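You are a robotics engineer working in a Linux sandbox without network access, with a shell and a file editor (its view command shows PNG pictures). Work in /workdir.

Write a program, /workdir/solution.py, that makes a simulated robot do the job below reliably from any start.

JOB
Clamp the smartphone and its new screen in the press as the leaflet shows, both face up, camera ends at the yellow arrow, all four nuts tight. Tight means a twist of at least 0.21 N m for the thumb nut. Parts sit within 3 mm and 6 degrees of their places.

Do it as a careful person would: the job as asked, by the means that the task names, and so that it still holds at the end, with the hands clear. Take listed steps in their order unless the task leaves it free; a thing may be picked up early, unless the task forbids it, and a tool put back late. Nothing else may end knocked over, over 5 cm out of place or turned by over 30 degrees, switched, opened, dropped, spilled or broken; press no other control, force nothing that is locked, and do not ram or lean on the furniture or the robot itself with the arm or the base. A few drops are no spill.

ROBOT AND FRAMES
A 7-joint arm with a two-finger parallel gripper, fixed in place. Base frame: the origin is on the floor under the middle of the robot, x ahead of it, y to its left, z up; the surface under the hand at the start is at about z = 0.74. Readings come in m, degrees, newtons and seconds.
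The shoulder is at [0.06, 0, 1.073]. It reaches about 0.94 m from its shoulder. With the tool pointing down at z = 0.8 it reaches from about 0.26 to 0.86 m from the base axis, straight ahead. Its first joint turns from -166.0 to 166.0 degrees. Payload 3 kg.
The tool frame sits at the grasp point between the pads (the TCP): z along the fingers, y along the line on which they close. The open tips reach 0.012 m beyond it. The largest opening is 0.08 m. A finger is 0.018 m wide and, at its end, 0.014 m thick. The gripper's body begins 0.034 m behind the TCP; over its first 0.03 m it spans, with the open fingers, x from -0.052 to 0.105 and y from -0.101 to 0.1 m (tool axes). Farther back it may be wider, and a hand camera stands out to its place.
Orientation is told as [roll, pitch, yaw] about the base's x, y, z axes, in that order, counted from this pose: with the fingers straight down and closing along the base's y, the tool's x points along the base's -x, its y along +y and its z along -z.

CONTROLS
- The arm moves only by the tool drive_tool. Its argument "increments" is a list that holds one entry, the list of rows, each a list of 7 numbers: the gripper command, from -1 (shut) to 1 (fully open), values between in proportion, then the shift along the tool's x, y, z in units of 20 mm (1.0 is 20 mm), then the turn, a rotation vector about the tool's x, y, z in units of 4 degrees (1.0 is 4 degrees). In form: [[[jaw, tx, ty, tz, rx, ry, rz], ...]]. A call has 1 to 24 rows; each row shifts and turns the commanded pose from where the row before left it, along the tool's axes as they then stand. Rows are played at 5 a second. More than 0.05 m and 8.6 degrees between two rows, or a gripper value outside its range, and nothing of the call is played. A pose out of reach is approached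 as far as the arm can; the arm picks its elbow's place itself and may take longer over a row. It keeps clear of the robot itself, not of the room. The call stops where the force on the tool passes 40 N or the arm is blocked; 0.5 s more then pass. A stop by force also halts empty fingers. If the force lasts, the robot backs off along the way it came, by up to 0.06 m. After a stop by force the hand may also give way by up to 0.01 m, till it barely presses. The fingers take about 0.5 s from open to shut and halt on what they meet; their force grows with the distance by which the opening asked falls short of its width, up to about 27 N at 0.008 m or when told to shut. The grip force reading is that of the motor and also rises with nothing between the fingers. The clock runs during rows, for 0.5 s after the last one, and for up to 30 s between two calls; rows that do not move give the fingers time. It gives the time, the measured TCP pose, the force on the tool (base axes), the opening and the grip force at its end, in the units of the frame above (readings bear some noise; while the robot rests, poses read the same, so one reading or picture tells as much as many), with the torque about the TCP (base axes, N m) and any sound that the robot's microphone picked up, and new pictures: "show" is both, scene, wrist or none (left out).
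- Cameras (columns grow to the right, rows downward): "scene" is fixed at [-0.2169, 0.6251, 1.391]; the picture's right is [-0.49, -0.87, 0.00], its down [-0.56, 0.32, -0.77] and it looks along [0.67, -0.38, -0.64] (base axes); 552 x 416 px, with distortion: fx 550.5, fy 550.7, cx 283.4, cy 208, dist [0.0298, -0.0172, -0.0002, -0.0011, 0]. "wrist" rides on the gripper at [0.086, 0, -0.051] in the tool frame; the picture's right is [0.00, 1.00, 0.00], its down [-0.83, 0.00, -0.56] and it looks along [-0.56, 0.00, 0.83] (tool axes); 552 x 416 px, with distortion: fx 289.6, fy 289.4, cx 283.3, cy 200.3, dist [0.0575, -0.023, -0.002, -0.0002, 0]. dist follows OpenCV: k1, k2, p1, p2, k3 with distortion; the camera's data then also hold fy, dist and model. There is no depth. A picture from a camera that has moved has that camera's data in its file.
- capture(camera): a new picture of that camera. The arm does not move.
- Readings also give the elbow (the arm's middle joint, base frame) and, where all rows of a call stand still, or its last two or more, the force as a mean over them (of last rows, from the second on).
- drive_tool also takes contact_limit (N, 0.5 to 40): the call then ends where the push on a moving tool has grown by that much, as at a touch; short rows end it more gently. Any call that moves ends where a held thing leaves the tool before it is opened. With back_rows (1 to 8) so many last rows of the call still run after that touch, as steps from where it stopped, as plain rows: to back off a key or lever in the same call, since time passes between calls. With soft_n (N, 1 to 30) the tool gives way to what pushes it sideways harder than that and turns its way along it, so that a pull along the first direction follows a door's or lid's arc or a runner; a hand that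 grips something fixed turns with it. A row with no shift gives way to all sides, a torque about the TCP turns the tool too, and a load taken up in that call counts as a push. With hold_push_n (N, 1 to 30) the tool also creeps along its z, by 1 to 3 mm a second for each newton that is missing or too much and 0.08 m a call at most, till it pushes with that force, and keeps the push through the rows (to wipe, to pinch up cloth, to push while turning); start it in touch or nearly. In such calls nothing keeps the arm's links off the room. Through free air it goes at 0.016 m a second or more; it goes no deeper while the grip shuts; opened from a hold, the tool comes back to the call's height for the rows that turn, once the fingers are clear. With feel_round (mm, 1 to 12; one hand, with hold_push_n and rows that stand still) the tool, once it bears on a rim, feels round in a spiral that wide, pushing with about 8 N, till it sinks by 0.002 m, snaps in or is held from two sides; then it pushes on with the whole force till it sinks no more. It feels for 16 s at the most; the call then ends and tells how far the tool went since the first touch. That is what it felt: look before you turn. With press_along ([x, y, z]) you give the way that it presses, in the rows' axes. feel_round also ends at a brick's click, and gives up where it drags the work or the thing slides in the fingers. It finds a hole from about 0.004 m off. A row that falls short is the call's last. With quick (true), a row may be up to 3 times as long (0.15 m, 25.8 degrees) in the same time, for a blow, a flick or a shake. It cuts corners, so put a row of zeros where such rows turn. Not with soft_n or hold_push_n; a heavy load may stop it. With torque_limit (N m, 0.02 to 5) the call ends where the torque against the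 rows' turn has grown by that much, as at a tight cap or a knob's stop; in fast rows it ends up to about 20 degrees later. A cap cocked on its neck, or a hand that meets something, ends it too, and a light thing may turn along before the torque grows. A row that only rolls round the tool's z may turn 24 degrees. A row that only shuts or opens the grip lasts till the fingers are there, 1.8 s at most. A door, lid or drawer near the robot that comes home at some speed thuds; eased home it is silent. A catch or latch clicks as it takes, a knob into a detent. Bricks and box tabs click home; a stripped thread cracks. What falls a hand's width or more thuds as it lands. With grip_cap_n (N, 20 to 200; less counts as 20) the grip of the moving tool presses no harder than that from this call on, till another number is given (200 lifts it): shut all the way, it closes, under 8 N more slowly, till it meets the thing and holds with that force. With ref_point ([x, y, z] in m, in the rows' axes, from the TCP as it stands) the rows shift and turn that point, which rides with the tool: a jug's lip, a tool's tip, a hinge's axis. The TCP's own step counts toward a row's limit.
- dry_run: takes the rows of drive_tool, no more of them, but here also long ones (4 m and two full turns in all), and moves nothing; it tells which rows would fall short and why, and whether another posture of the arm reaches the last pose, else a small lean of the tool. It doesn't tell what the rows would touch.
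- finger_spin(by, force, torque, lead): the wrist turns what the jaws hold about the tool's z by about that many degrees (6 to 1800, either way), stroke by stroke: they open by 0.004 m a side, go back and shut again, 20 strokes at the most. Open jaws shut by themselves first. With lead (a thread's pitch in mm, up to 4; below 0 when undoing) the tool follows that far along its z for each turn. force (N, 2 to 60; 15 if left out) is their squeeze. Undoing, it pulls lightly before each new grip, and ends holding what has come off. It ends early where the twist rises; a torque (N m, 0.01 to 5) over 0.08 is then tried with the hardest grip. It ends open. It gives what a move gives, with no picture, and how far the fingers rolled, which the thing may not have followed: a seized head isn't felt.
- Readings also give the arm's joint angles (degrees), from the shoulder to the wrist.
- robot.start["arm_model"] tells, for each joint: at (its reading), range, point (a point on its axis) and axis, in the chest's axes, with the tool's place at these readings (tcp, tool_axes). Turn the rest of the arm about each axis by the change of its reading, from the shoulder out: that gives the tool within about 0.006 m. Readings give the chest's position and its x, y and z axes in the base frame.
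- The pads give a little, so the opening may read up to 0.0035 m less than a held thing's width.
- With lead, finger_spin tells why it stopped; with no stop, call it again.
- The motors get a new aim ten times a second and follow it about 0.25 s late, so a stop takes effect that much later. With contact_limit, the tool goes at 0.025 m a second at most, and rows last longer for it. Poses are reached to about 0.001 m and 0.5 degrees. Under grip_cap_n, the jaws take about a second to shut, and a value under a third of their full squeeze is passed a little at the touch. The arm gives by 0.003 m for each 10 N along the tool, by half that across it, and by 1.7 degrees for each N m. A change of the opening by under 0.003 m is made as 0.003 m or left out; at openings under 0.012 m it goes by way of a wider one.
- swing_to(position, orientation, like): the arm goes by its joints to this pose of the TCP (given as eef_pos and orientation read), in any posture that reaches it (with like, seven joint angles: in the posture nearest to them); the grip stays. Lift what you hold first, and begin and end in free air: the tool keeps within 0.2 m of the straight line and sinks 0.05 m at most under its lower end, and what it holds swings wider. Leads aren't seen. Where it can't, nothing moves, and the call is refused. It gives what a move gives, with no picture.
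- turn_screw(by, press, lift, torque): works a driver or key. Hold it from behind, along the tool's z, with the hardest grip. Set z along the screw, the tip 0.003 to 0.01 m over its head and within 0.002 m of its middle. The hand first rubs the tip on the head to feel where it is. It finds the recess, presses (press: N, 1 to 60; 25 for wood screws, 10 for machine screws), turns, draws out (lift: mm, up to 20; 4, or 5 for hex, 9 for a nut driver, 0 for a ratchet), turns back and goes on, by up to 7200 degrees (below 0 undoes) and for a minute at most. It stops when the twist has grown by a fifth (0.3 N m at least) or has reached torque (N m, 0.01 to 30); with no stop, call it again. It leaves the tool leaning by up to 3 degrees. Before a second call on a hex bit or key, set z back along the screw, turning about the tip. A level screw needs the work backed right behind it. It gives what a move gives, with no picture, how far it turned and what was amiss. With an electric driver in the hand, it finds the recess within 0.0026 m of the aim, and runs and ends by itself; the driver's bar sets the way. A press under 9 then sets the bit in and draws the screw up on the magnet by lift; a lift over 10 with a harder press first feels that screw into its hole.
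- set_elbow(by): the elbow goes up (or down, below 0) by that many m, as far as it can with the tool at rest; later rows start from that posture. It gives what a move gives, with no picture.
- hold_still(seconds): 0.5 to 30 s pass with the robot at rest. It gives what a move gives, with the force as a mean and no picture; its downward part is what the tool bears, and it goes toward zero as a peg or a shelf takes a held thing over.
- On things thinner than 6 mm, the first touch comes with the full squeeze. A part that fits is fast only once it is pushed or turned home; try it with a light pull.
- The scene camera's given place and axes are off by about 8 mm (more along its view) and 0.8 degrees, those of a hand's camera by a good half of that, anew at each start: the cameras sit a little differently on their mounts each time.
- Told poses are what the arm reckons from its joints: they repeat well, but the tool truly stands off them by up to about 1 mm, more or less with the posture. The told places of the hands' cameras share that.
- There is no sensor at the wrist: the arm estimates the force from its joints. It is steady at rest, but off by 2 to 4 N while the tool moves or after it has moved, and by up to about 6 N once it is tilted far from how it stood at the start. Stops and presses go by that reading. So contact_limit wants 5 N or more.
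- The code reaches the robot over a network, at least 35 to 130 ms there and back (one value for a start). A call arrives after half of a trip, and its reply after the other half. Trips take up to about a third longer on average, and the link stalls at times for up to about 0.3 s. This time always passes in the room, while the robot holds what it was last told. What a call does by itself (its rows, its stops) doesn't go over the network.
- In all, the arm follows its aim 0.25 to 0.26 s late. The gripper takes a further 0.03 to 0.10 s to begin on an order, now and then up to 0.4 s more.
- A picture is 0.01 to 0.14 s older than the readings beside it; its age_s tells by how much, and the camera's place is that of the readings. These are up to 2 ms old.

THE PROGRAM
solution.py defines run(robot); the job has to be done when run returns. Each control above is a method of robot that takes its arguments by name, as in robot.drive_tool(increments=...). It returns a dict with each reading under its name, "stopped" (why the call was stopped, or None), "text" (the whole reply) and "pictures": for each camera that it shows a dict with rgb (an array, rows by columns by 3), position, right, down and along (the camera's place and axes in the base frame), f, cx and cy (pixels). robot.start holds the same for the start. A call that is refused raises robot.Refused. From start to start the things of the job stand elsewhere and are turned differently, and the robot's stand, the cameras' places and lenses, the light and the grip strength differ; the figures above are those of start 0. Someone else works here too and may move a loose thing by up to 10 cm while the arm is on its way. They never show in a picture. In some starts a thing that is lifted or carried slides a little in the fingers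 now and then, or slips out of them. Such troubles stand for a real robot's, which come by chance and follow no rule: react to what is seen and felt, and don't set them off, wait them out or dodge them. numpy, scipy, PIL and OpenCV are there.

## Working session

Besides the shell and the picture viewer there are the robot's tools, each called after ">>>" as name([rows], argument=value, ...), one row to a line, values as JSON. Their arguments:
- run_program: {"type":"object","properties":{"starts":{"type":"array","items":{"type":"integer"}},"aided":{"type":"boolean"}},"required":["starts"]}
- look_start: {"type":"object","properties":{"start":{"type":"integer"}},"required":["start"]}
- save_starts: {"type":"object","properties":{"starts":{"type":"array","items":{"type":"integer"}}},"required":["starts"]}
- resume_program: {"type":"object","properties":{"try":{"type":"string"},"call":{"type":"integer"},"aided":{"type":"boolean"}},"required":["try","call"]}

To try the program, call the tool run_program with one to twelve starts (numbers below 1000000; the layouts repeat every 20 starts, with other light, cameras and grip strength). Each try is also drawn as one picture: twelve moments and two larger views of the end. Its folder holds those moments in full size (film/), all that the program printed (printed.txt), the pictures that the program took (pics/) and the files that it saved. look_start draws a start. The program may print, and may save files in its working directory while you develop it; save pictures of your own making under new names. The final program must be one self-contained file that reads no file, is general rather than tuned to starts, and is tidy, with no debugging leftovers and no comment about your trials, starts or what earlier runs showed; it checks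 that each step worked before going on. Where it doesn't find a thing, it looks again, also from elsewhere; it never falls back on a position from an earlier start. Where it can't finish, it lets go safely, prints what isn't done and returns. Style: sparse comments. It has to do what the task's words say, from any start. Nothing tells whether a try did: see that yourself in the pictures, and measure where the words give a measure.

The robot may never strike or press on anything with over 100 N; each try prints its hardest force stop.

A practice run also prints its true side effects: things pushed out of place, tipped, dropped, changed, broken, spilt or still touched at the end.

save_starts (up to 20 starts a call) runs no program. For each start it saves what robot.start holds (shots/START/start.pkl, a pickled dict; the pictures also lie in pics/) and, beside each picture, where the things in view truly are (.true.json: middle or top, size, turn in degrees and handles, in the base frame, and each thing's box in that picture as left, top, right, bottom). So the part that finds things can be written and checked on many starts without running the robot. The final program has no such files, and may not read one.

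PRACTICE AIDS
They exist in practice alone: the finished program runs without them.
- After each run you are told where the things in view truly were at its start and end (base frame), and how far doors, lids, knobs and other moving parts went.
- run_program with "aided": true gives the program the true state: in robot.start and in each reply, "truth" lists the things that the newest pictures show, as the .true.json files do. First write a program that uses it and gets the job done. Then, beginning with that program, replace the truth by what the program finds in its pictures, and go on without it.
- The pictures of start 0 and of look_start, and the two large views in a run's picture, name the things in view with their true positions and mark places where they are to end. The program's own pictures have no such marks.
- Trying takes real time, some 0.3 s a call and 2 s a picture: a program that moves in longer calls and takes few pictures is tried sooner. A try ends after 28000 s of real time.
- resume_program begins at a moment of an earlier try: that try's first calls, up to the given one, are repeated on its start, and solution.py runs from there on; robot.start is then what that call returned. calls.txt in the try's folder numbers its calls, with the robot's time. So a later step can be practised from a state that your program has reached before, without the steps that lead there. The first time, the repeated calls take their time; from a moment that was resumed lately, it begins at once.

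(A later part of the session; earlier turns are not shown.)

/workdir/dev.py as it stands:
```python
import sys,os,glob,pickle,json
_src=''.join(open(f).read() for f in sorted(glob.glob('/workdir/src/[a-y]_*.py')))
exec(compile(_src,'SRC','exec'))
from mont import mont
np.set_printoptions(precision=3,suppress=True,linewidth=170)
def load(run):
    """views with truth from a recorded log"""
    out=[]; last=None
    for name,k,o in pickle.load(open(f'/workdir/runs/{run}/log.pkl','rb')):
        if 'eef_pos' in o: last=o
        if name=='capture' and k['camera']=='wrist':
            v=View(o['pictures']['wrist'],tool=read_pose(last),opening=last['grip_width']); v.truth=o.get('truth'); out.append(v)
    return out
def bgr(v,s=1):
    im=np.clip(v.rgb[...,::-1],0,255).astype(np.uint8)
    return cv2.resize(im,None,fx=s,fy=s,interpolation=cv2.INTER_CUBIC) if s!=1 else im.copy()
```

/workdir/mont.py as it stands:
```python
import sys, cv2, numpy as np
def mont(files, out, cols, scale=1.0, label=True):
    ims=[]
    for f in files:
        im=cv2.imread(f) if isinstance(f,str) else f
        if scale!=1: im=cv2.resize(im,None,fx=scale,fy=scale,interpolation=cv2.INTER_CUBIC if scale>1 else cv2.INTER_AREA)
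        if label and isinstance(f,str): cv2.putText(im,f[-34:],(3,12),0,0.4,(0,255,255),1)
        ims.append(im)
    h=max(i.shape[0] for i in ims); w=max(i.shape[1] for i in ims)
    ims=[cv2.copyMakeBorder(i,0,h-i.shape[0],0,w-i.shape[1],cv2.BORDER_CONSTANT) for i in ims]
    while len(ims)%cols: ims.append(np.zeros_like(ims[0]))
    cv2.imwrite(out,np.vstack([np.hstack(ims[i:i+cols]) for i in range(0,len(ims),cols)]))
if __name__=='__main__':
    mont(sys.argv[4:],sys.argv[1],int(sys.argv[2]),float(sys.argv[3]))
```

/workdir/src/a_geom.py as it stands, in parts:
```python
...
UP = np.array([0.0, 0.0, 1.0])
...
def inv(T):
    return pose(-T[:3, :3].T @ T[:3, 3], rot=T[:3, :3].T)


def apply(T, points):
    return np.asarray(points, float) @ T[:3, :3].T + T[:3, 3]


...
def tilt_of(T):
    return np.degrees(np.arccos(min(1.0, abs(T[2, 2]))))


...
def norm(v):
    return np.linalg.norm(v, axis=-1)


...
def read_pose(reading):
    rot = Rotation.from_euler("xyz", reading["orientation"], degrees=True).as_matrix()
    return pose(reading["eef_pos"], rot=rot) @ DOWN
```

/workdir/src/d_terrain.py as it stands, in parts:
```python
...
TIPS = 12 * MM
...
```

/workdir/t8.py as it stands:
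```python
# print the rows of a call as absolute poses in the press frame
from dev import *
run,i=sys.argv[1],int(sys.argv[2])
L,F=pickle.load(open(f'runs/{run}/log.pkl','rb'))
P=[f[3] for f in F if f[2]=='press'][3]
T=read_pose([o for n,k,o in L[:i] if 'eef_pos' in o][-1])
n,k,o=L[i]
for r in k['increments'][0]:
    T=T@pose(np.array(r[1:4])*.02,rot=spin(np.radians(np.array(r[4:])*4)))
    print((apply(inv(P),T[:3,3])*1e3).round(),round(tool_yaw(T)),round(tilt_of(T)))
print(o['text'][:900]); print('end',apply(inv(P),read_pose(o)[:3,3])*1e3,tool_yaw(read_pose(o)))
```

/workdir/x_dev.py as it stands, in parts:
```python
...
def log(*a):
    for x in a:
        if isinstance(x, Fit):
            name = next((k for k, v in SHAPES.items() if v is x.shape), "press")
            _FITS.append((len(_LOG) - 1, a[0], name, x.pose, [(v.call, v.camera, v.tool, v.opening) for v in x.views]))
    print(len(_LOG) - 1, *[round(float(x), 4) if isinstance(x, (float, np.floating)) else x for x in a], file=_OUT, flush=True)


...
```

>>> run_program(starts=[70,72,77,84], aided=true)

```text
start 70: the program ran to its end; ended at 2632 s after 1583 calls; force stops 1, the hardest at 156 N; side effects: none; picture: runs/031_start70/film.png
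truly, at the start (base frame, m): end fence middle [0.31, 0.337, 0.75], turned 126.0 degrees; end fence middle [0.514, 0.21, 0.75], turned -46.0 degrees; red silicone pad middle [0.422, 0.628, 0.753], turned -49.0 degrees; open smartphone middle [0.355, 0.57, 0.754], turned -49.0 degrees; new screen middle [0.287, 0.512, 0.752], turned -49.0 degrees; green foam pad middle [0.737, 0.27, 0.753], turned -46.0 degrees; pressure block middle [0.673, 0.208, 0.755], turned -46.0 degrees; clamp bar middle [0.379, 0.266, 0.745], turned 70.0 degrees; clamp bar middle [0.426, 0.353, 0.745], turned 48.0 degrees; washer middle [0.184, 0.507, 0.752], turned -49.0 degrees; washer middle [0.211, 0.475, 0.752], turned -49.0 degrees; washer middle [0.238, 0.443, 0.752], turned -49.0 degrees; washer middle [0.265, 0.411, 0.752], turned -49.0 degrees; thumb nut middle [0.594, 0.289, 0.747], turned -34.0 degrees; thumb nut middle [0.622, 0.114, 0.751], turned -46.0 degrees; thumb nut middle [0.471, 0.143, 0.747], turned 86.0 degrees
truly, at the end (base frame, m): end fence middle [0.47, 0.473, 0.766], turned 135.0 degrees; end fence middle [0.564, 0.379, 0.766], turned -45.0 degrees; new screen middle [0.517, 0.426, 0.768], turned -45.0 degrees; green foam pad middle [0.516, 0.426, 0.771], turned -45.0 degrees; pressure block middle [0.517, 0.427, 0.777], turned -45.0 degrees; clamp bar middle [0.491, 0.453, 0.786], turned -45.0 degrees; clamp bar middle [0.545, 0.399, 0.786], turned -45.0 degrees; washer middle [0.456, 0.418, 0.792], turned -79.0 degrees; washer middle [0.554, 0.53, 0.741], turned -84.0 degrees; washer middle [0.526, 0.488, 0.792], turned -80.0 degrees; thumb nut middle [0.509, 0.364, 0.806], turned -35.0 degrees; thumb nut middle [0.58, 0.434, 0.806], turned -8.0 degrees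; thumb nut middle [0.455, 0.417, 0.806], turned 117.0 degrees; thumb nut middle [0.526, 0.488, 0.806], turned -121.0 degrees; parts mat middle [0.647, 0.182, 0.745], turned -46.0 degrees; leaflet middle [0.693, 0.6, 0.873], turned -43.0 degrees
GAVE UP washer 1432 the washer isn't seen in the fingers
Done: the press is assembled, and the nuts take 0 N m.
troubles: [['36', 'the arm stopped on its way (test drop)'], ['84', 'the arm stopped on its way (test drop)'], ['130', 'the arm stopped on its way (test drop)'], ['202', 'the arm stopped on its way (test drop)'], ['245', 'the arm stopped on its way (test drop)'], ['293', 'the arm stopped on its way (test drop)'], ['339', 'the arm stopped on its way (test drop)'], ['382', 'the arm stopped on its way (test drop)']]
calls 1584 real 2392 robot 2631.8

start 72: the program ran to its end; ended at 2506 s after 1512 calls; force stops 1, the hardest at 111 N; side effects: none; picture: runs/031_start72/film.png
truly, at the start (base frame, m): end fence middle [0.365, 0.345, 0.75], turned -62.0 degrees; end fence middle [0.511, 0.157, 0.75], turned -47.0 degrees; red silicone pad middle [0.44, 0.62, 0.753], turned -42.0 degrees; open smartphone middle [0.38, 0.555, 0.754], turned -42.0 degrees; new screen middle [0.32, 0.489, 0.752], turned -42.0 degrees; green foam pad middle [0.787, 0.246, 0.753], turned -46.0 degrees; pressure block middle [0.723, 0.184, 0.755], turned -46.0 degrees; clamp bar middle [0.404, 0.2, 0.745], turned 47.0 degrees; clamp bar middle [0.441, 0.266, 0.745], turned 46.0 degrees; washer middle [0.219, 0.471, 0.752], turned -42.0 degrees; washer middle [0.25, 0.443, 0.752], turned -42.0 degrees; washer middle [0.281, 0.414, 0.752], turned -42.0 degrees; washer middle [0.312, 0.386, 0.752], turned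 -42.0 degrees; thumb nut middle [0.581, 0.239, 0.747], turned 173.0 degrees; thumb nut middle [0.649, 0.106, 0.751], turned 23.0 degrees; thumb nut middle [0.541, 0.076, 0.75], turned -68.0 degrees
truly, at the end (base frame, m): end fence middle [0.505, 0.438, 0.766], turned 135.0 degrees; end fence middle [0.599, 0.343, 0.766], turned -45.0 degrees; red silicone pad middle [0.553, 0.391, 0.758], turned -45.0 degrees; open smartphone middle [0.552, 0.391, 0.763], turned -45.0 degrees; green foam pad middle [0.552, 0.391, 0.771], turned -45.0 degrees; pressure block middle [0.553, 0.391, 0.777], turned -45.0 degrees; clamp bar middle [0.525, 0.418, 0.786], turned -45.0 degrees; clamp bar middle [0.58, 0.364, 0.786], turned -45.0 degrees; washer middle [0.491, 0.382, 0.792], turned -72.0 degrees; washer middle [0.713, 0.342, 0.741], turned -139.0 degrees; washer middle [0.615, 0.399, 0.792], turned -72.0 degrees; thumb nut middle [0.615, 0.399, 0.806], turned -178.0 degrees; thumb nut middle [0.491, 0.382, 0.806], turned 58.0 degrees; thumb nut middle [0.544, 0.328, 0.806], turned -14.0 degrees; thumb nut middle [0.561, 0.453, 0.806], turned -150.0 degrees; leaflet middle [0.785, 0.477, 0.873], turned -44.0 degrees
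GAVE UP washer 1152 the washer isn't where it was
Done: the press is assembled, and the nuts take 0 N m.
troubles: [['35', 'the arm stopped on its way (test drop)'], ['82', 'the arm stopped on its way (test drop)'], ['140', 'the arm stopped on its way (test drop)'], ['205', 'the arm stopped on its way (test drop)'], ['250', 'the arm stopped on its way (test drop)'], ['277', 'the arm stopped on its way (test drop)'], ['322', 'the arm stopped on its way (test drop)'], ['347', 'the arm stopped on its way (stopped in row 5: th']]
calls 1513 real 2246 robot 2505.9

start 77: the program ran to its end; ended at 1795 s after 1047 calls; force stops 0; side effects: none; picture: runs/031_start77/film.png
truly, at the start (base frame, m): end fence middle [0.351, 0.357, 0.75], turned 131.0 degrees; end fence middle [0.453, 0.368, 0.75], turned 50.0 degrees; red silicone pad middle [0.427, 0.617, 0.753], turned -45.0 degrees; open smartphone middle [0.364, 0.554, 0.754], turned -45.0 degrees; new screen middle [0.301, 0.491, 0.752], turned -45.0 degrees; green foam pad middle [0.762, 0.294, 0.753], turned -47.0 degrees; pressure block middle [0.697, 0.234, 0.755], turned -47.0 degrees; clamp bar middle [0.349, 0.258, 0.745], turned 48.0 degrees; clamp bar middle [0.455, 0.279, 0.745], turned 54.0 degrees; washer middle [0.198, 0.478, 0.752], turned -45.0 degrees; washer middle [0.228, 0.448, 0.752], turned -45.0 degrees; washer middle [0.258, 0.419, 0.752], turned -45.0 degrees; washer middle [0.287, 0.389, 0.752], turned -45.0 degrees; thumb nut middle [0.588, 0.19, 0.751], turned 3.0 degrees; thumb nut middle [0.682, 0.054, 0.747], turned -5.0 degrees; thumb nut middle [0.588, 0.111, 0.751], turned -168.0 degrees
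truly, at the end (base frame, m): end fence middle [0.6, 0.343, 0.766], turned -45.0 degrees; end fence middle [0.505, 0.437, 0.766], turned 135.0 degrees; red silicone pad middle [0.553, 0.39, 0.758], turned -45.0 degrees; open smartphone middle [0.552, 0.391, 0.763], turned -45.0 degrees; new screen middle [0.552, 0.391, 0.768], turned -45.0 degrees; green foam pad middle [0.552, 0.391, 0.771], turned -44.0 degrees; pressure block middle [0.552, 0.39, 0.777], turned -45.0 degrees; clamp bar middle [0.579, 0.364, 0.786], turned -45.0 degrees; clamp bar middle [0.526, 0.418, 0.786], turned -46.0 degrees; washer middle [0.447, 0.47, 0.741], turned -100.0 degrees; washer middle [0.491, 0.383, 0.792], turned -77.0 degrees; washer middle [0.562, 0.453, 0.792], turned -85.0 degrees; washer middle [0.614, 0.399, 0.792], turned -65.0 degrees; thumb nut middle [0.491, 0.382, 0.806], turned 35.0 degrees; thumb nut middle [0.544, 0.328, 0.806], turned 27.0 degrees; thumb nut middle [0.615, 0.399, 0.806], turned -148.0 degrees
GAVE UP washer 886 the washer isn't seen in the fingers
Done: the press is assembled, and the nuts take 0 N m.
troubles: [['33', 'the arm stopped on its way (test drop)'], ['79', 'the arm stopped on its way (stopped in row 6: the'], ['126', 'the arm stopped on its way (test drop)'], ['191', 'the arm stopped on its way (test drop)'], ['238', 'the arm stopped on its way (test drop)'], ['267', 'the arm stopped on its way (test drop)'], ['312', 'the arm stopped on its way (test drop)'], ['358', 'the arm stopped on its way (test drop)']]
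calls 1048 real 1737 robot 1794.7

start 84: the program ran to its end; ended at 3396 s after 1632 calls; force stops 0; side effects: none; picture: runs/031_start84/film.png
truly, at the start (base frame, m): end fence middle [0.326, 0.458, 0.75], turned -131.0 degrees; end fence middle [0.528, 0.426, 0.75], turned 47.0 degrees; red silicone pad middle [0.373, 0.764, 0.753], turned -43.0 degrees; open smartphone middle [0.313, 0.698, 0.754], turned -43.0 degrees; new screen middle [0.253, 0.633, 0.752], turned -43.0 degrees; green foam pad middle [0.758, 0.425, 0.753], turned -46.0 degrees; pressure block middle [0.694, 0.363, 0.755], turned -46.0 degrees; clamp bar middle [0.41, 0.361, 0.745], turned 52.0 degrees; clamp bar middle [0.431, 0.437, 0.745], turned 54.0 degrees; washer middle [0.151, 0.615, 0.752], turned -43.0 degrees; washer middle [0.182, 0.587, 0.752], turned -43.0 degrees; washer middle [0.212, 0.558, 0.752], turned -43.0 degrees; washer middle [0.243, 0.53, 0.752], turned -43.0 degrees; thumb nut middle [0.607, 0.325, 0.751], turned -46.0 degrees; thumb nut middle [0.62, 0.214, 0.751], turned 68.0 degrees; thumb nut middle [0.512, 0.367, 0.747], turned 125.0 degrees
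truly, at the end (base frame, m): end fence middle [0.565, 0.52, 0.766], turned -45.0 degrees; end fence middle [0.471, 0.614, 0.766], turned 135.0 degrees; red silicone pad middle [0.518, 0.567, 0.758], turned -45.0 degrees; open smartphone middle [0.518, 0.567, 0.763], turned -45.0 degrees; new screen middle [0.517, 0.568, 0.768], turned -45.0 degrees; green foam pad middle [0.518, 0.568, 0.771], turned -45.0 degrees; pressure block middle [0.518, 0.568, 0.777], turned -45.0 degrees; clamp bar middle [0.545, 0.541, 0.786], turned -45.0 degrees; clamp bar middle [0.49, 0.595, 0.786], turned -45.0 degrees; washer middle [0.455, 0.558, 0.792], turned -72.0 degrees; washer middle [0.527, 0.63, 0.792], turned -42.0 degrees; washer middle [0.58, 0.576, 0.792], turned -72.0 degrees; washer middle [0.54, 0.68, 0.741], turned -120.0 degrees; thumb nut middle [0.642, 0.477, 0.747], turned 32.0 degrees; thumb nut middle [0.618, 0.219, 0.751], turned 68.0 degrees; thumb nut middle [0.455, 0.559, 0.806], turned 149.0 degrees
GAVE UP washer 1006 the washer lies where the hand can't get at it
GAVE UP nut 1297 the arm stopped on its way (stopped in row 12: the arm was blocked; the commanded pose is now the measured one)
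GAVE UP nut 1453 the arm stopped on its way (stopped in row 12: the arm was blocked; the commanded pose is now the measured one)
GAVE UP nut 1631 the arm stopped on its way (stopped in row 7: the arm was blocked; the commanded pose is now the measured one)
Done: the press is assembled, and the nuts take 0 N m.
troubles: [['34', 'the arm stopped on its way (test drop)'], ['81', 'the arm stopped on its way (test drop)'], ['129', 'the arm stopped on its way (test drop)'], ['194', 'the arm stopped on its way (test drop)'], ['237', 'the arm stopped on its way (test drop)'], ['264', 'the arm stopped on its way (test drop)'], ['301', "the block isn't in its place"], ['342', 'the arm stopped on its way (test drop)']]
calls 1633 real 2906 robot 3396.2
```

```bash
cd /workdir; cat > t23.py <<'E'
import pickle,sys
for r in sys.argv[1:]:
    L,F=pickle.load(open(f'/workdir/runs/{r}/log.pkl','rb'))
    print(r,[(i,o['stopped'][11:62]) for i,(n,k,o) in enumerate(L) if o.get('stopped') and ('passed' in o['stopped'] or 'blocked' in o['stopped'])][:14])
E
python3 t23.py 031_start70 031_start72 031_start77 031_start84; for s in 70 72 77 84; do echo "-- $s"; grep -E "DROP|TROUBLE|GAVE|shove|room" runs/031_start$s/dev.txt | grep -v "test drop" | sed 's/TROUBLE the//; s/arm stopped on its way//; s/  */ /g' | cut -c1-52 | tr '\n' '|'; echo; done
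```

```text
031_start70 [(1298, 'row 2: the force on the tool passed its limit at 15')]
031_start72 [(561, 'row 1: the force on the tool passed its limit at 11')]
031_start77 []
031_start84 [(1008, 'row 7: the arm was blocked (forearm on something ou'), (1025, 'row 1: the arm was blocked; the commanded pose is n'), (1026, 'row 3: the arm was blocked; the commanded pose is n'), (1041, 'row 12: the arm was blocked; the commanded pose is '), (1054, 'row 12: the arm was blocked (forearm on something o'), (1143, 'row 14: the arm was blocked (forearm on something o'), (1156, 'row 14: the arm was blocked; the commanded pose is '), (1157, 'row 2: the arm was blocked; the commanded pose is n'), (1169, 'row 13: the arm was blocked; the commanded pose is '), (1182, 'row 12: the arm was blocked; the commanded pose is '), (1195, 'row 13: the arm was blocked; the commanded pose is '), (1232, 'row 13: the arm was blocked; the commanded pose is '), (1245, 'row 13: the arm was blocked; the commanded pose is '), (1246, 'row 2: the arm was blocked; the commanded pose is n')]
-- 70
36 DROP fence [-72.21 -10.55 34.96]|84 DROP fence on its ears [ -70.9 -174.51 24.96]|130 DROP red pad [-24.1 -1.14 68.92]|202 DROP screen [-201.29 -49.11 9.88]|245 DROP green pad [ 0.75 1.2 41.13]|293 DROP block [20.18 1.11 64.77]|339 DROP bar [ -54.73 -168.45 15.42]|382 DROP bar [164.01 -5.59 17.14]|445 DROP washer [-44.49 95.57 10.69]|491 washer wasn't gripped|534 washer isn't seen in the fingers|605 washer isn't seen in the fingers|654 washer isn't seen in the fingers|656 DROP washer [-45.55 98.34 7.84]|702 washer isn't seen in the fingers|752 washer wasn't gripped|796 washer isn't seen in the fingers|865 washer isn't seen in the fingers|867 DROP washer [-49.73 96.96 8.6 ]|912 washer isn't seen in the fingers|960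 washer isn't seen in the fingers|1012 washer isn't seen in the fingers|1061 washer isn't seen in the fingers|1104 washer lies where the hand can't get at it|1149 washer isn't seen in the fingers|1201 washer isn't seen in the fingers|1253 washer wasn't gripped|1297 washer isn't seen in the fingers|1344 washer isn't seen in the fingers|1392 washer isn't seen in the fingers|1431 GAVE UP washer the washer isn't seen in the fin|1442 DROP nut [ 116.61 -139.5 19.2 ]|1483 DROP nut [ 270.79 -114.14 23.52]|1529 DROP nut [130.83 6.7 34.85]|
-- 72
35 DROP fence [-96.48 -33.85 23.33]|82 DROP fence [71.42 -0.13 35.73]|123 shove [-244. 126.95 8.09 -243.59 117.96 8.09] 0.|140 DROP red pad [-19.92 1.18 71.69]|205 DROP screen [-214.32 -60.04 9.4 ]|250 DROP green pad [-0.1 -0.57 47.22]|277 DROP block [24.78 -2.64 64.45]|322 DROP bar [ -28.56 -153.94 16.72]|347 (stopped in row 5: the held thing left the tool;|393 DROP bar [165.28 -32.67 15.25]|460 DROP washer [-45.1 93. 10.97]|510 washer isn't seen in the fingers|563 washer wasn't gripped|631 DROP washer [-39.17 89.61 51.74]|677 washer isn't seen in the fingers|727 washer wasn't gripped|769 washer isn't seen in the fingers|820 washer wasn't gripped|864 washer wasn't gripped|910 washer wasn't gripped|956 washer wasn't gripped|999 washer wasn't gripped|1043 washer wasn't gripped|1057 washer isn't where it was|1117 washer isn't where it was|1151 GAVE UP washer the washer isn't where it was|1163 washer wasn't gripped|1179 washer isn't where it was|1204 washer wasn't gripped|1229 DROP washer [90.15 93.82 9.76]|1277 DROP nut [ 49.23 -109.8 18.16]|1320 DROP nut [ 78.47 -83.82 21.38]|1369 DROP nut [170.13 -37.48 19.55]|1386 (out of reach)|1449 nut isn't where it was|1472 nut isn't seen in the fingers|
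-- 77
33 DROP fence [-100.02 1.78 24.97]|79 (stopped in row 6: the held thing left the tool; |126 DROP red pad [-19.32 -1.27 66.95]|191 DROP screen [-216.68 -57.56 8.71]|238 DROP green pad [ 0.78 -0.18 52.5 ]|267 DROP block [ 6.19 -0.9 56.96]|312 DROP bar [ -95.71 -179.63 16.02]|358 DROP bar [160.91 -73. 21.65]|426 DROP washer [-45. 96.43 10.95]|494 DROP washer [-81.72 68.78 50.75]|566 DROP washer [-129.02 -18.15 18.36]|590 washer isn't seen in the fingers|618 washer isn't seen in the fingers|644 washer isn't seen in the fingers|671 washer isn't seen in the fingers|701 washer isn't seen in the fingers|730 washer isn't seen in the fingers|760 washer isn't seen in the fingers|786 washer isn't seen in the fingers|814 washer isn't seen in the fingers|840 washer isn't seen in the fingers|868 washer isn't seen in the fingers|885 GAVE UP washer the washer isn't seen in the fing|896 DROP nut [ 100.95 -129.05 17.07]|939 DROP nut [121.97 -95.69 17.04]|990 DROP nut [211.03 -18.45 17.65]|
-- 84
34 DROP fence [-103.87 -46.98 35.41]|81 DROP fence [76.56 -8.33 34.41]|129 DROP red pad [-383.75 -165.28 13.66]|194 DROP screen [-212.55 -86.46 10.56]|237 DROP green pad [ 0.12 -0.24 43.38]|264 DROP block [26.12 -1.29 65.75]|301 block isn't in its place|342 DROP bar [ -4.4 -183.18 14.09]|393 DROP bar [167.84 -45.05 14.88]|461 DROP washer [174.98 3.9 11.96]|507 DROP washer [-71.39 38.97 68.54]|541 washer isn't where it was|580 washer lies where the hand can't get at it|619 washer lies where the hand can't get at it|658 washer lies where the hand can't get at it|697 washer lies where the hand can't get at it|736 washer lies where the hand can't get at it|775 washer lies where the hand can't get at it|814 washer lies where the hand can't get at it|853 washer lies where the hand can't get at it|892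 washer lies where the hand can't get at it|931 washer lies where the hand can't get at it|970 washer lies where the hand can't get at it|1005 GAVE UP washer the washer lies where the hand c|1008 (stopped in row 7: the arm was blocked (forearm|1028 fingers met something beside the nut|1041 (stopped in row 12: the arm was blocked; the co|1054 (stopped in row 12: the arm was blocked (forear|1077 DROP nut [ -9.47 -69.35 76.17]|1128 DROP nut [198.56 -35.23 16.51]|1143 (stopped in row 14: the arm was blocked (forear|1156 (stopped in row 14: the arm was blocked; the co|1169 (stopped in row 13: the arm was blocked; the co|1182 (stopped in row 12: the arm was blocked; the co|1195 (stopped in row 13: the arm was blocked; the co|1217 (stopped in row 9: the held thing left the tool|1232 (stopped in row 13: the arm was blocked; the co|1245 (stopped in row 13: the arm was blocked; the co|1258 (stopped in row 13: the arm was blocked; the co|1271 (stopped in row 13: the arm was blocked; the co|1284 (stopped in row 12: the arm was blocked; the co|1296 GAVE UP nut the (stopped in row 12: the arm was|1297 (stopped in row 13: the arm was blocked; the co|1310 (stopped in row 13: the arm was blocked; the co|1323 (stopped in row 13: the arm was blocked; the co|1336 (stopped in row 12: the arm was blocked; the co|1349 (stopped in row 12: the arm was blocked; the co|1362 (stopped in row 12: the arm was blocked; the co|1375 (stopped in row 12: the arm was blocked; the co|1388 (stopped in row 13: the arm was blocked; the co|1401 (stopped in row 14: the arm was blocked; the co|1414 (stopped in row 14: the arm was blocked; the co|1427 (stopped in row 13: the arm was blocked; the co|1440 (stopped in row 12: the arm was blocked; the co|1452 GAVE UP nut the (stopped in row 12: the arm was|1453 (stopped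 in row 13: the arm was blocked; the co|1468 (stopped in row 7: the arm was blocked (forearm|1483 (stopped in row 7: the arm was blocked; the com|1498 (stopped in row 7: the arm was blocked (forearm|1513 (stopped in row 7: the arm was blocked; the com|1528 (stopped in row 7: the arm was blocked; the com|1543 (stopped in row 7: the arm was blocked; the com|1558 (stopped in row 7: the arm was blocked; the com|1573 (stopped in row 7: the arm was blocked (forearm|1588 (stopped in row 7: the arm was blocked (forearm|1603 (stopped in row 7: the arm was blocked; the com|1618 (stopped in row 7: the arm was blocked; the com|1630 GAVE UP nut the (stopped in row 7: the arm was |
```

```bash
cd /workdir && cat > t24.py <<'E'
from dev import *
run,a,b=sys.argv[1],int(sys.argv[2]),int(sys.argv[3]); kind=sys.argv[4] if len(sys.argv)>4 else 'washer'
L,F=pickle.load(open(f'runs/{run}/log.pkl','rb')); P=[f[3] for f in F if f[2]=='press'][4]
for i in range(a,b+1):
    n,k,o=L[i]
    if 'eef_pos' not in o: continue
    T=read_pose(o); tip=apply(T,[0,0,TIPS])
    ts=[t for t in o.get('truth',[]) if kind in t['name']]; t=min(ts,key=lambda t:norm(t['centre']-tip)) if ts else None
    rows=k.get('increments',[[]])[0]
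    print(i,len(rows),{a:b for a,b in k.items() if a!='increments'},'jaw %.1f'%((rows[0][0]+1)*40) if rows else '','tip',(apply(inv(P),tip)*1e3).round(1),'tilt %.0f'%tilt_of(T),'open %.1f'%(o['grip_width']*1e3),np.round(o['wrist_force']),(o['stopped'] or '')[15:70],t and ((apply(inv(P),t['centre'])*1e3).round(),t['tilt']))
E
python3 t24.py 031_start72 555 563;  python3 t24.py 031_start70 1288 1299; grep -E "^(55[0-9]|56[0-3]) " runs/031_start72/dev.txt | grep -v found | cut -c1-150;  grep -E "^(128[0-9]|129[0-9]) " runs/031_start70/dev.txt | grep -v found| cut -c1-150
```

```text
555 1 {} jaw 30.0 tip [-45.   92.2   4.8] tilt 0 open 29.6 [ 1. -1.  0.]  (array([-45.,  92., -14.]), 0)
556 1 {} jaw 30.0 tip [-45.   92.2   4.8] tilt 0 open 29.6 [ 1. -1.  0.]  (array([-45.,  92., -14.]), 0)
557 1 {} jaw 30.0 tip [-44.8  90.7   4.7] tilt 0 open 29.6 [ 1. -0. -0.]  (array([-45.,  92., -14.]), 0)
558 1 {} jaw 30.0 tip [-45.   91.8   5.1] tilt 0 open 29.6 [-1.  1.  0.]  (array([-45.,  92., -14.]), 0)
559 4 {'contact_limit': 7} jaw 30.0 tip [-45.2  91.8 -15.3] tilt 0 open 29.3 [-0. -3.  4.]  (array([-45.,  92., -14.]), 0)
560 1 {} jaw 30.0 tip [-45.4  91.9 -14.4] tilt 0 open 29.6 [ 1. -2. -0.]  (array([-45.,  92., -14.]), 0)
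561 4 {'soft_n': 12} jaw 6.0 tip [-45.   91.9 -12.2] tilt 1 open 6.2 [-0.  0.  2.] 1: the force on the tool passed its limit at 111 N (the (array([-49.,  92., -14.]), 0)
562 4 {} jaw 30.0 tip [-45.   91.9 -14. ] tilt 1 open 30.0 [ 0. -1.  0.]  (array([-50.,  91., -14.]), 0)
563 1 {} jaw 30.0 tip [-45.2  91.   12.3] tilt 0 open 30.0 [ 1. -0.  0.]  (array([-50.,  91., -14.]), 0)
1288 11 {} jaw 40.0 tip [-50.   93.2  91.6] tilt 0 open 39.6 [-0.  3.  1.]  (array([-39.,  51.,  37.]), 0)
1290 7 {} jaw 40.0 tip [-43.7  98.1  24.1] tilt 0 open 39.6 [0. 0. 1.]  (array([-44., 101., -14.]), 0)
1292 1 {} jaw 30.0 tip [-44.   98.7   6.1] tilt 0 open 29.6 [3. 0. 2.]  (array([-44., 101., -14.]), 0)
1293 1 {} jaw 30.0 tip [-42.9  99.2   5.1] tilt 0 open 29.6 [-0.  1.  1.]  (array([-44., 101., -14.]), 0)
1294 4 {'contact_limit': 7} jaw 30.0 tip [-42.6  99.5 -16. ] tilt 0 open 29.6 [0. 1. 3.]  (array([-44., 101., -14.]), 0)
1295 1 {} jaw 30.0 tip [-42.8  99.1 -15. ] tilt 0 open 29.6 [ 1.  0. -0.]  (array([-44., 101., -14.]), 0)
1296 4 {'soft_n': 12} jaw 6.0 tip [-42.7  99.1 -14.9] tilt 0 open 16.2 [1. 0. 0.]  (array([-44., 101., -14.]), 0)
1298 7 {} jaw 6.0 tip [-42.5  98.8 -13.1] tilt 0 open 5.2 [-0.  0.  0.] 2: the force on the tool passed its limit at 156 N (the (array([-45.,  99., -14.]), 0)
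1299 4 {} jaw 26.0 tip [-42.9  99.8 -13.6] tilt 0 open 26.2 [-0.  0.  0.]  (array([-48.,  99., -14.]), 0)
551 look <[584.9 486.  742.3] yaw -44.9 tilt 0.8 sup 0.96 shown 0.65 paint 1.00>
553 look <[585.6 487.  740.2] yaw -44.9 tilt 1.3 sup 0.99 shown 0.62 paint 1.00>
553 == washer [ 4.8 30.   2.3  0.   0.   0.  11.7 38.  50.  35. ]
559 down None [-0.22  0.44 -0.09 -2.15  3.26 -1.35]
561 shut 0.0062 0.0 [ 0.08  0.34  3.01  1.33  9.3  -1.36]
563 TROUBLE the washer wasn't gripped
1289 look <[556.9 523.7 740.9] yaw -45.4 tilt 1.3 sup 0.98 shown 1.00 paint 1.00>
1291 look <[557.4 524.5 739.2] yaw -45.4 tilt 1.6 sup 0.93 shown 1.00 paint 1.00>
1291 == washer [  9.3  30.    1.1   0.    0.    0.   12.9  38.  -50.   35. ]
1294 down None [ 0.52  0.12 -1.21  1.51 -0.88  4.45]
1296 shut 0.0162 34.0 [ 0.12 -0.08 -0.11  1.51 -0.88  4.45]
1297 held <[557.4 525.1 739.3] yaw -45.4 tilt 0.3 sup 0.41 shown 0.73 paint 0.47> 0.0162 [-0.54  0.27 -0.12  2.42 -3.81 -0.01]
1297 slid <[557.3 524.9 739.5] yaw -45.4 tilt 0.5 sup 0.41 shown 0.73 paint 0.47> [-0.33  0.28 -0.27  7.83 -3.73 -0.02]
1297 TROUBLE the washer isn't seen in the fingers
```

```bash
cd /workdir && python3 t8.py 031_start84 1008 | grep -v chest; python3 t8.py 031_start84 1143 | grep -E "joint|elbow|eef|end|stopped"; python3 t24.py 031_start77 583 590; grep -E "^(58[0-9]|590) " runs/031_start77/dev.txt | grep -v found | cut -c1-150
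```

```text
[ 224. -250.  104.] 30 0
[ 224. -250.  104.] 30 0
[ 223. -251.  104.] 30 0
[ 223. -251.  104.] 30 0
[ 223. -251.   88.] 30 0
[ 223. -251.   56.] 30 0
[ 223. -251.   40.] 30 0
time: 2156.8
eef_pos: [0.4973, 0.2314, 0.8103]
orientation: [-0.1, 0.4, 30.3]
wrist_force: [-0.4, 1.0, -1.7]
torque: [-0.14, 0.03, 0.09]
grip_width: 0.0396
grasp_force: 0.0
joint angles: [-25.8, 32.2, 48.8, 134.2, -47.8, 33.1, 30.8]
elbow: [0.28, -0.0379, 1.3111]
joints allow a turn about the tool's z of: [160.0, -250.0]
the forearm leant on something, up to 35 N
stops so far: 1
stopped in row 7: the arm was blocked (forearm on something outside); the commanded pose is now the measured one
end [ 224.158 -250.444   55.604] 30.300349067356766
eef_pos: [0.4922, 0.2609, 0.8618]
joint angles: [-34.3, 31.7, 63.2, 133.4, -46.6, 41.2, -10.7]
elbow: [0.265, -0.0511, 1.322]
joints allow a turn about the tool's z of: [150.0, -210.0]
stopped in row 14: the arm was blocked (forearm on something outside); the commanded pose is now the measured one
end [ 199.759 -233.187  107.135] 74.101745347417
583 7 {} jaw 40.0 tip [-130.   -17.5   24.4] tilt 0 open 40.0 [1. 2. 1.]  (array([-129.,  -19.,  -16.]), 0)
585 1 {} jaw 30.0 tip [-130.2  -17.3    3.5] tilt 0 open 30.2 [0. 0. 1.]  (array([-129.,  -19.,  -16.]), 0)
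586 1 {} jaw 30.0 tip [-129.2  -18.4    4.6] tilt 0 open 30.2 [0. 1. 1.]  (array([-129.,  -19.,  -16.]), 0)
587 4 {'contact_limit': 7} jaw 30.0 tip [-128.8  -18.4  -16.2] tilt 0 open 29.9 [-0. -0.  3.]  (array([-129.,  -19.,  -16.]), 0)
588 1 {} jaw 30.0 tip [-128.8  -18.2  -16.1] tilt 0 open 30.2 [0. 1. 0.]  (array([-129.,  -19.,  -16.]), 0)
589 4 {'soft_n': 12} jaw 6.0 tip [-128.8  -18.2  -16.2] tilt 0 open 16.6 [0. 1. 0.]  (array([-129.,  -19.,  -16.]), 0)
582 look <[448.6 469.4 741.2] yaw -44.9 tilt 0.7 sup 0.98 shown 1.00 paint 1.00>
584 look <[448.4 469.5 740.8] yaw -44.9 tilt 0.9 sup 0.96 shown 1.00 paint 1.00>
584 == washer [  6.9  30.    1.8   0.    0.    0.   12.2  38.  -50.   35. ]
587 down None [ 0.26 -0.42 -0.46 -1.23 -1.24  1.9 ]
589 shut 0.0166 40.8 [ 0.36 -0.32 -0.46 -3.7  -1.25  3.64]
590 held <[448.2 470.1 740.9] yaw -44.9 tilt 0.2 sup 0.10 shown 0.75 paint 1.00> 0.0166 [-0.54 -0.26 -0.14 -0.61 -2.72 -0.01]
590 slid <[442.3 473.8 740.2] yaw -44.8 tilt 13.8 sup 0.17 shown 0.73 paint 1.00> [ -7.38   1.3    0.6  -51.8  234.74  -1.24]
590 TROUBLE the washer isn't seen in the fingers
```

```bash
cd /workdir && cat > t25.py <<'E'
from dev import *
def swivel(o):
    T=read_pose(o); S=np.array([.06,0,1.073]); W=apply(T,[0,0,-.207]); u=(W-S)/norm(W-S); e=np.array(o['elbow'])-S; e-=u*(e@u); side=np.cross(UP,u); side/=norm(side)
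    return np.degrees(np.arctan2(e@side,e@np.cross(u,side)))
if __name__=='__main__':
  for run in sorted(os.listdir('runs')):
    if int(run[:3]) in (16,20,21,24,25,31):
        L,F=pickle.load(open(f'runs/{run}/log.pkl','rb')); s=np.array([swivel(o) for n,k,o in L if 'elbow' in o])
        print(run,s[::max(1,len(s)//14)].round().astype(int),int(s.min()),int(s.max()),sum('leant' in o.get('text','') for n,k,o in L))
E
python3 t25.py; ls runs/031_start84/film | head -3; python3 -c "
import cv2,glob,numpy as np
f=sorted(glob.glob('/workdir/runs/031_start84/film/*.png')); print(f[-4:]); a=[cv2.imread(x) for x in (f[0],f[10])]; cv2.imwrite('/workdir/v/a.png',np.hstack([cv2.resize(x,(640,480)) for x in a]))"
```

```text
016_start41 [  0  -4 -24 -19 -20 -25 -20  -5   0  -4  -5   1   0  -3  -1] -30 13 0
016_start43 [ 14   0  -8 -25 -20 -17 -17 -19 -16 -15 -28 -38 -32 -12 -13] -38 14 3
016_start51 [  5  -3 -18 -15 -16 -14  -5 -12  -7  -9  -8  -9  -8  -3   4] -18 5 0
016_start57 [  0   2   5  -8  -8 -10 -10  -5  -3   2   6   2  -6   1 -11] -12 13 0
020_start42 [-27  17  -1  -3  -4  -1  10  13   5  12   8   8  14  10  14] -26 24 0
020_start45 [  8  -1 -20 -11 -13 -15 -13  -1  -2   0  -4   1   2   6   2] -20 11 0
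020_start46 [ 6 15 -1 -1 -3 -1 -2  4 14  5 13 12 13 19 14] -12 24 0
020_start48 [  0  -2   1 -13 -13 -13  -5   0 -11 -10 -11  -8  -4  -7   5] -15 6 0
020_start49 [-2  1  6  6  3  4  8  5  7  9 11 14 16 18 23] -4 23 0
020_start55 [ -2  -8 -21 -18 -20 -18  -9 -13 -10 -10 -13  -5   2   0  10] -27 14 0
021_start53 [  0  -2 -11 -12 -13 -13   1  -6   0   0  -5  -1  14   9  16] -17 23 0
021_start54 [  0 -34  -6 -22 -14 -16 -35 -32 -15 -16 -13 -10  -4  -9   6] -34 6 0
021_start56 [  6  -2   0 -20 -19 -26 -21  -7  -6  -6  -7   0  -7  -8  -1] -27 10 0
021_start58 [ 2 19  4 29 32 23 18 18 14 16 19 28 33 21 30] 1 34 0
021_start59 [  0  14  -2  -1  -5  -7 -27 -10 -15   0  -7  -3  -2   2  -2] -53 17 0
021_start69 [-8  3  2  2  0  0  9  2  1  5  8 -5 -6  0  1 -8] -9 10 0
024_start49 [ -2   5   7   4 -12 -10   0  -5   1  -2  -2   3   6   6   7] -17 15 0
024_start55 [ -2  -8  -3 -19 -20 -21  -9 -23  -8  -8 -11  -7   1   4   7] -25 13 0
024_start58 [  2  14  -5  -5  -6 -13  -6  -4  -1  11   5  10  11  10   4] -111 26 0
024_start59 [ 0  0 11 14 -4 -8 -7 -7 -8 -7 -1  9  1  8] -16 17 0
025_start59 [  0  -3   2  -5   7   8 -16  -6 -34 -15 -20 -30 -30 -20 -22] -35 17 0
025_start60 [  0   2  -3  12   9  12 -20  -2 -23 -23 -18 -20 -10 -17] -27 22 0
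025_start64 [  1 -11 -20 -40 -11 -17 -13 -17 -25 -41 -48 -26 -33 -31 -32] -56 0 0
025_start67 [  0  -9  -4  11   3 -26   8 -15 -11 -20 -11 -13  -5   0] -28 15 0
031_start70 [ -1 -13 -28 -39 -42 -46 -41 -32 -33 -45 -36 -40 -39 -34 -61] -67 0 0
031_start72 [  7  18 -14 -26 -34 -48 -43 -45 -34 -49 -37 -55 -51 -44 -54] -62 18 0
031_start77 [  0 -18 -33 -35 -42 -34 -31 -40 -56 -61 -41 -65 -48 -56 -46] -66 7 0
031_start84 [  0 -10 -15 -19 -24 -31 -48 -39 -39 -40 -33 -40 -40 -34 -35] -56 16 60
00_0s.png
01_70s.png
02_171s.png
['/workdir/runs/031_start84/film/08_1786s.png', '/workdir/runs/031_start84/film/09_2204s.png', '/workdir/runs/031_start84/film/10_2856s.png', '/workdir/runs/031_start84/film/11_3396s.png']
```

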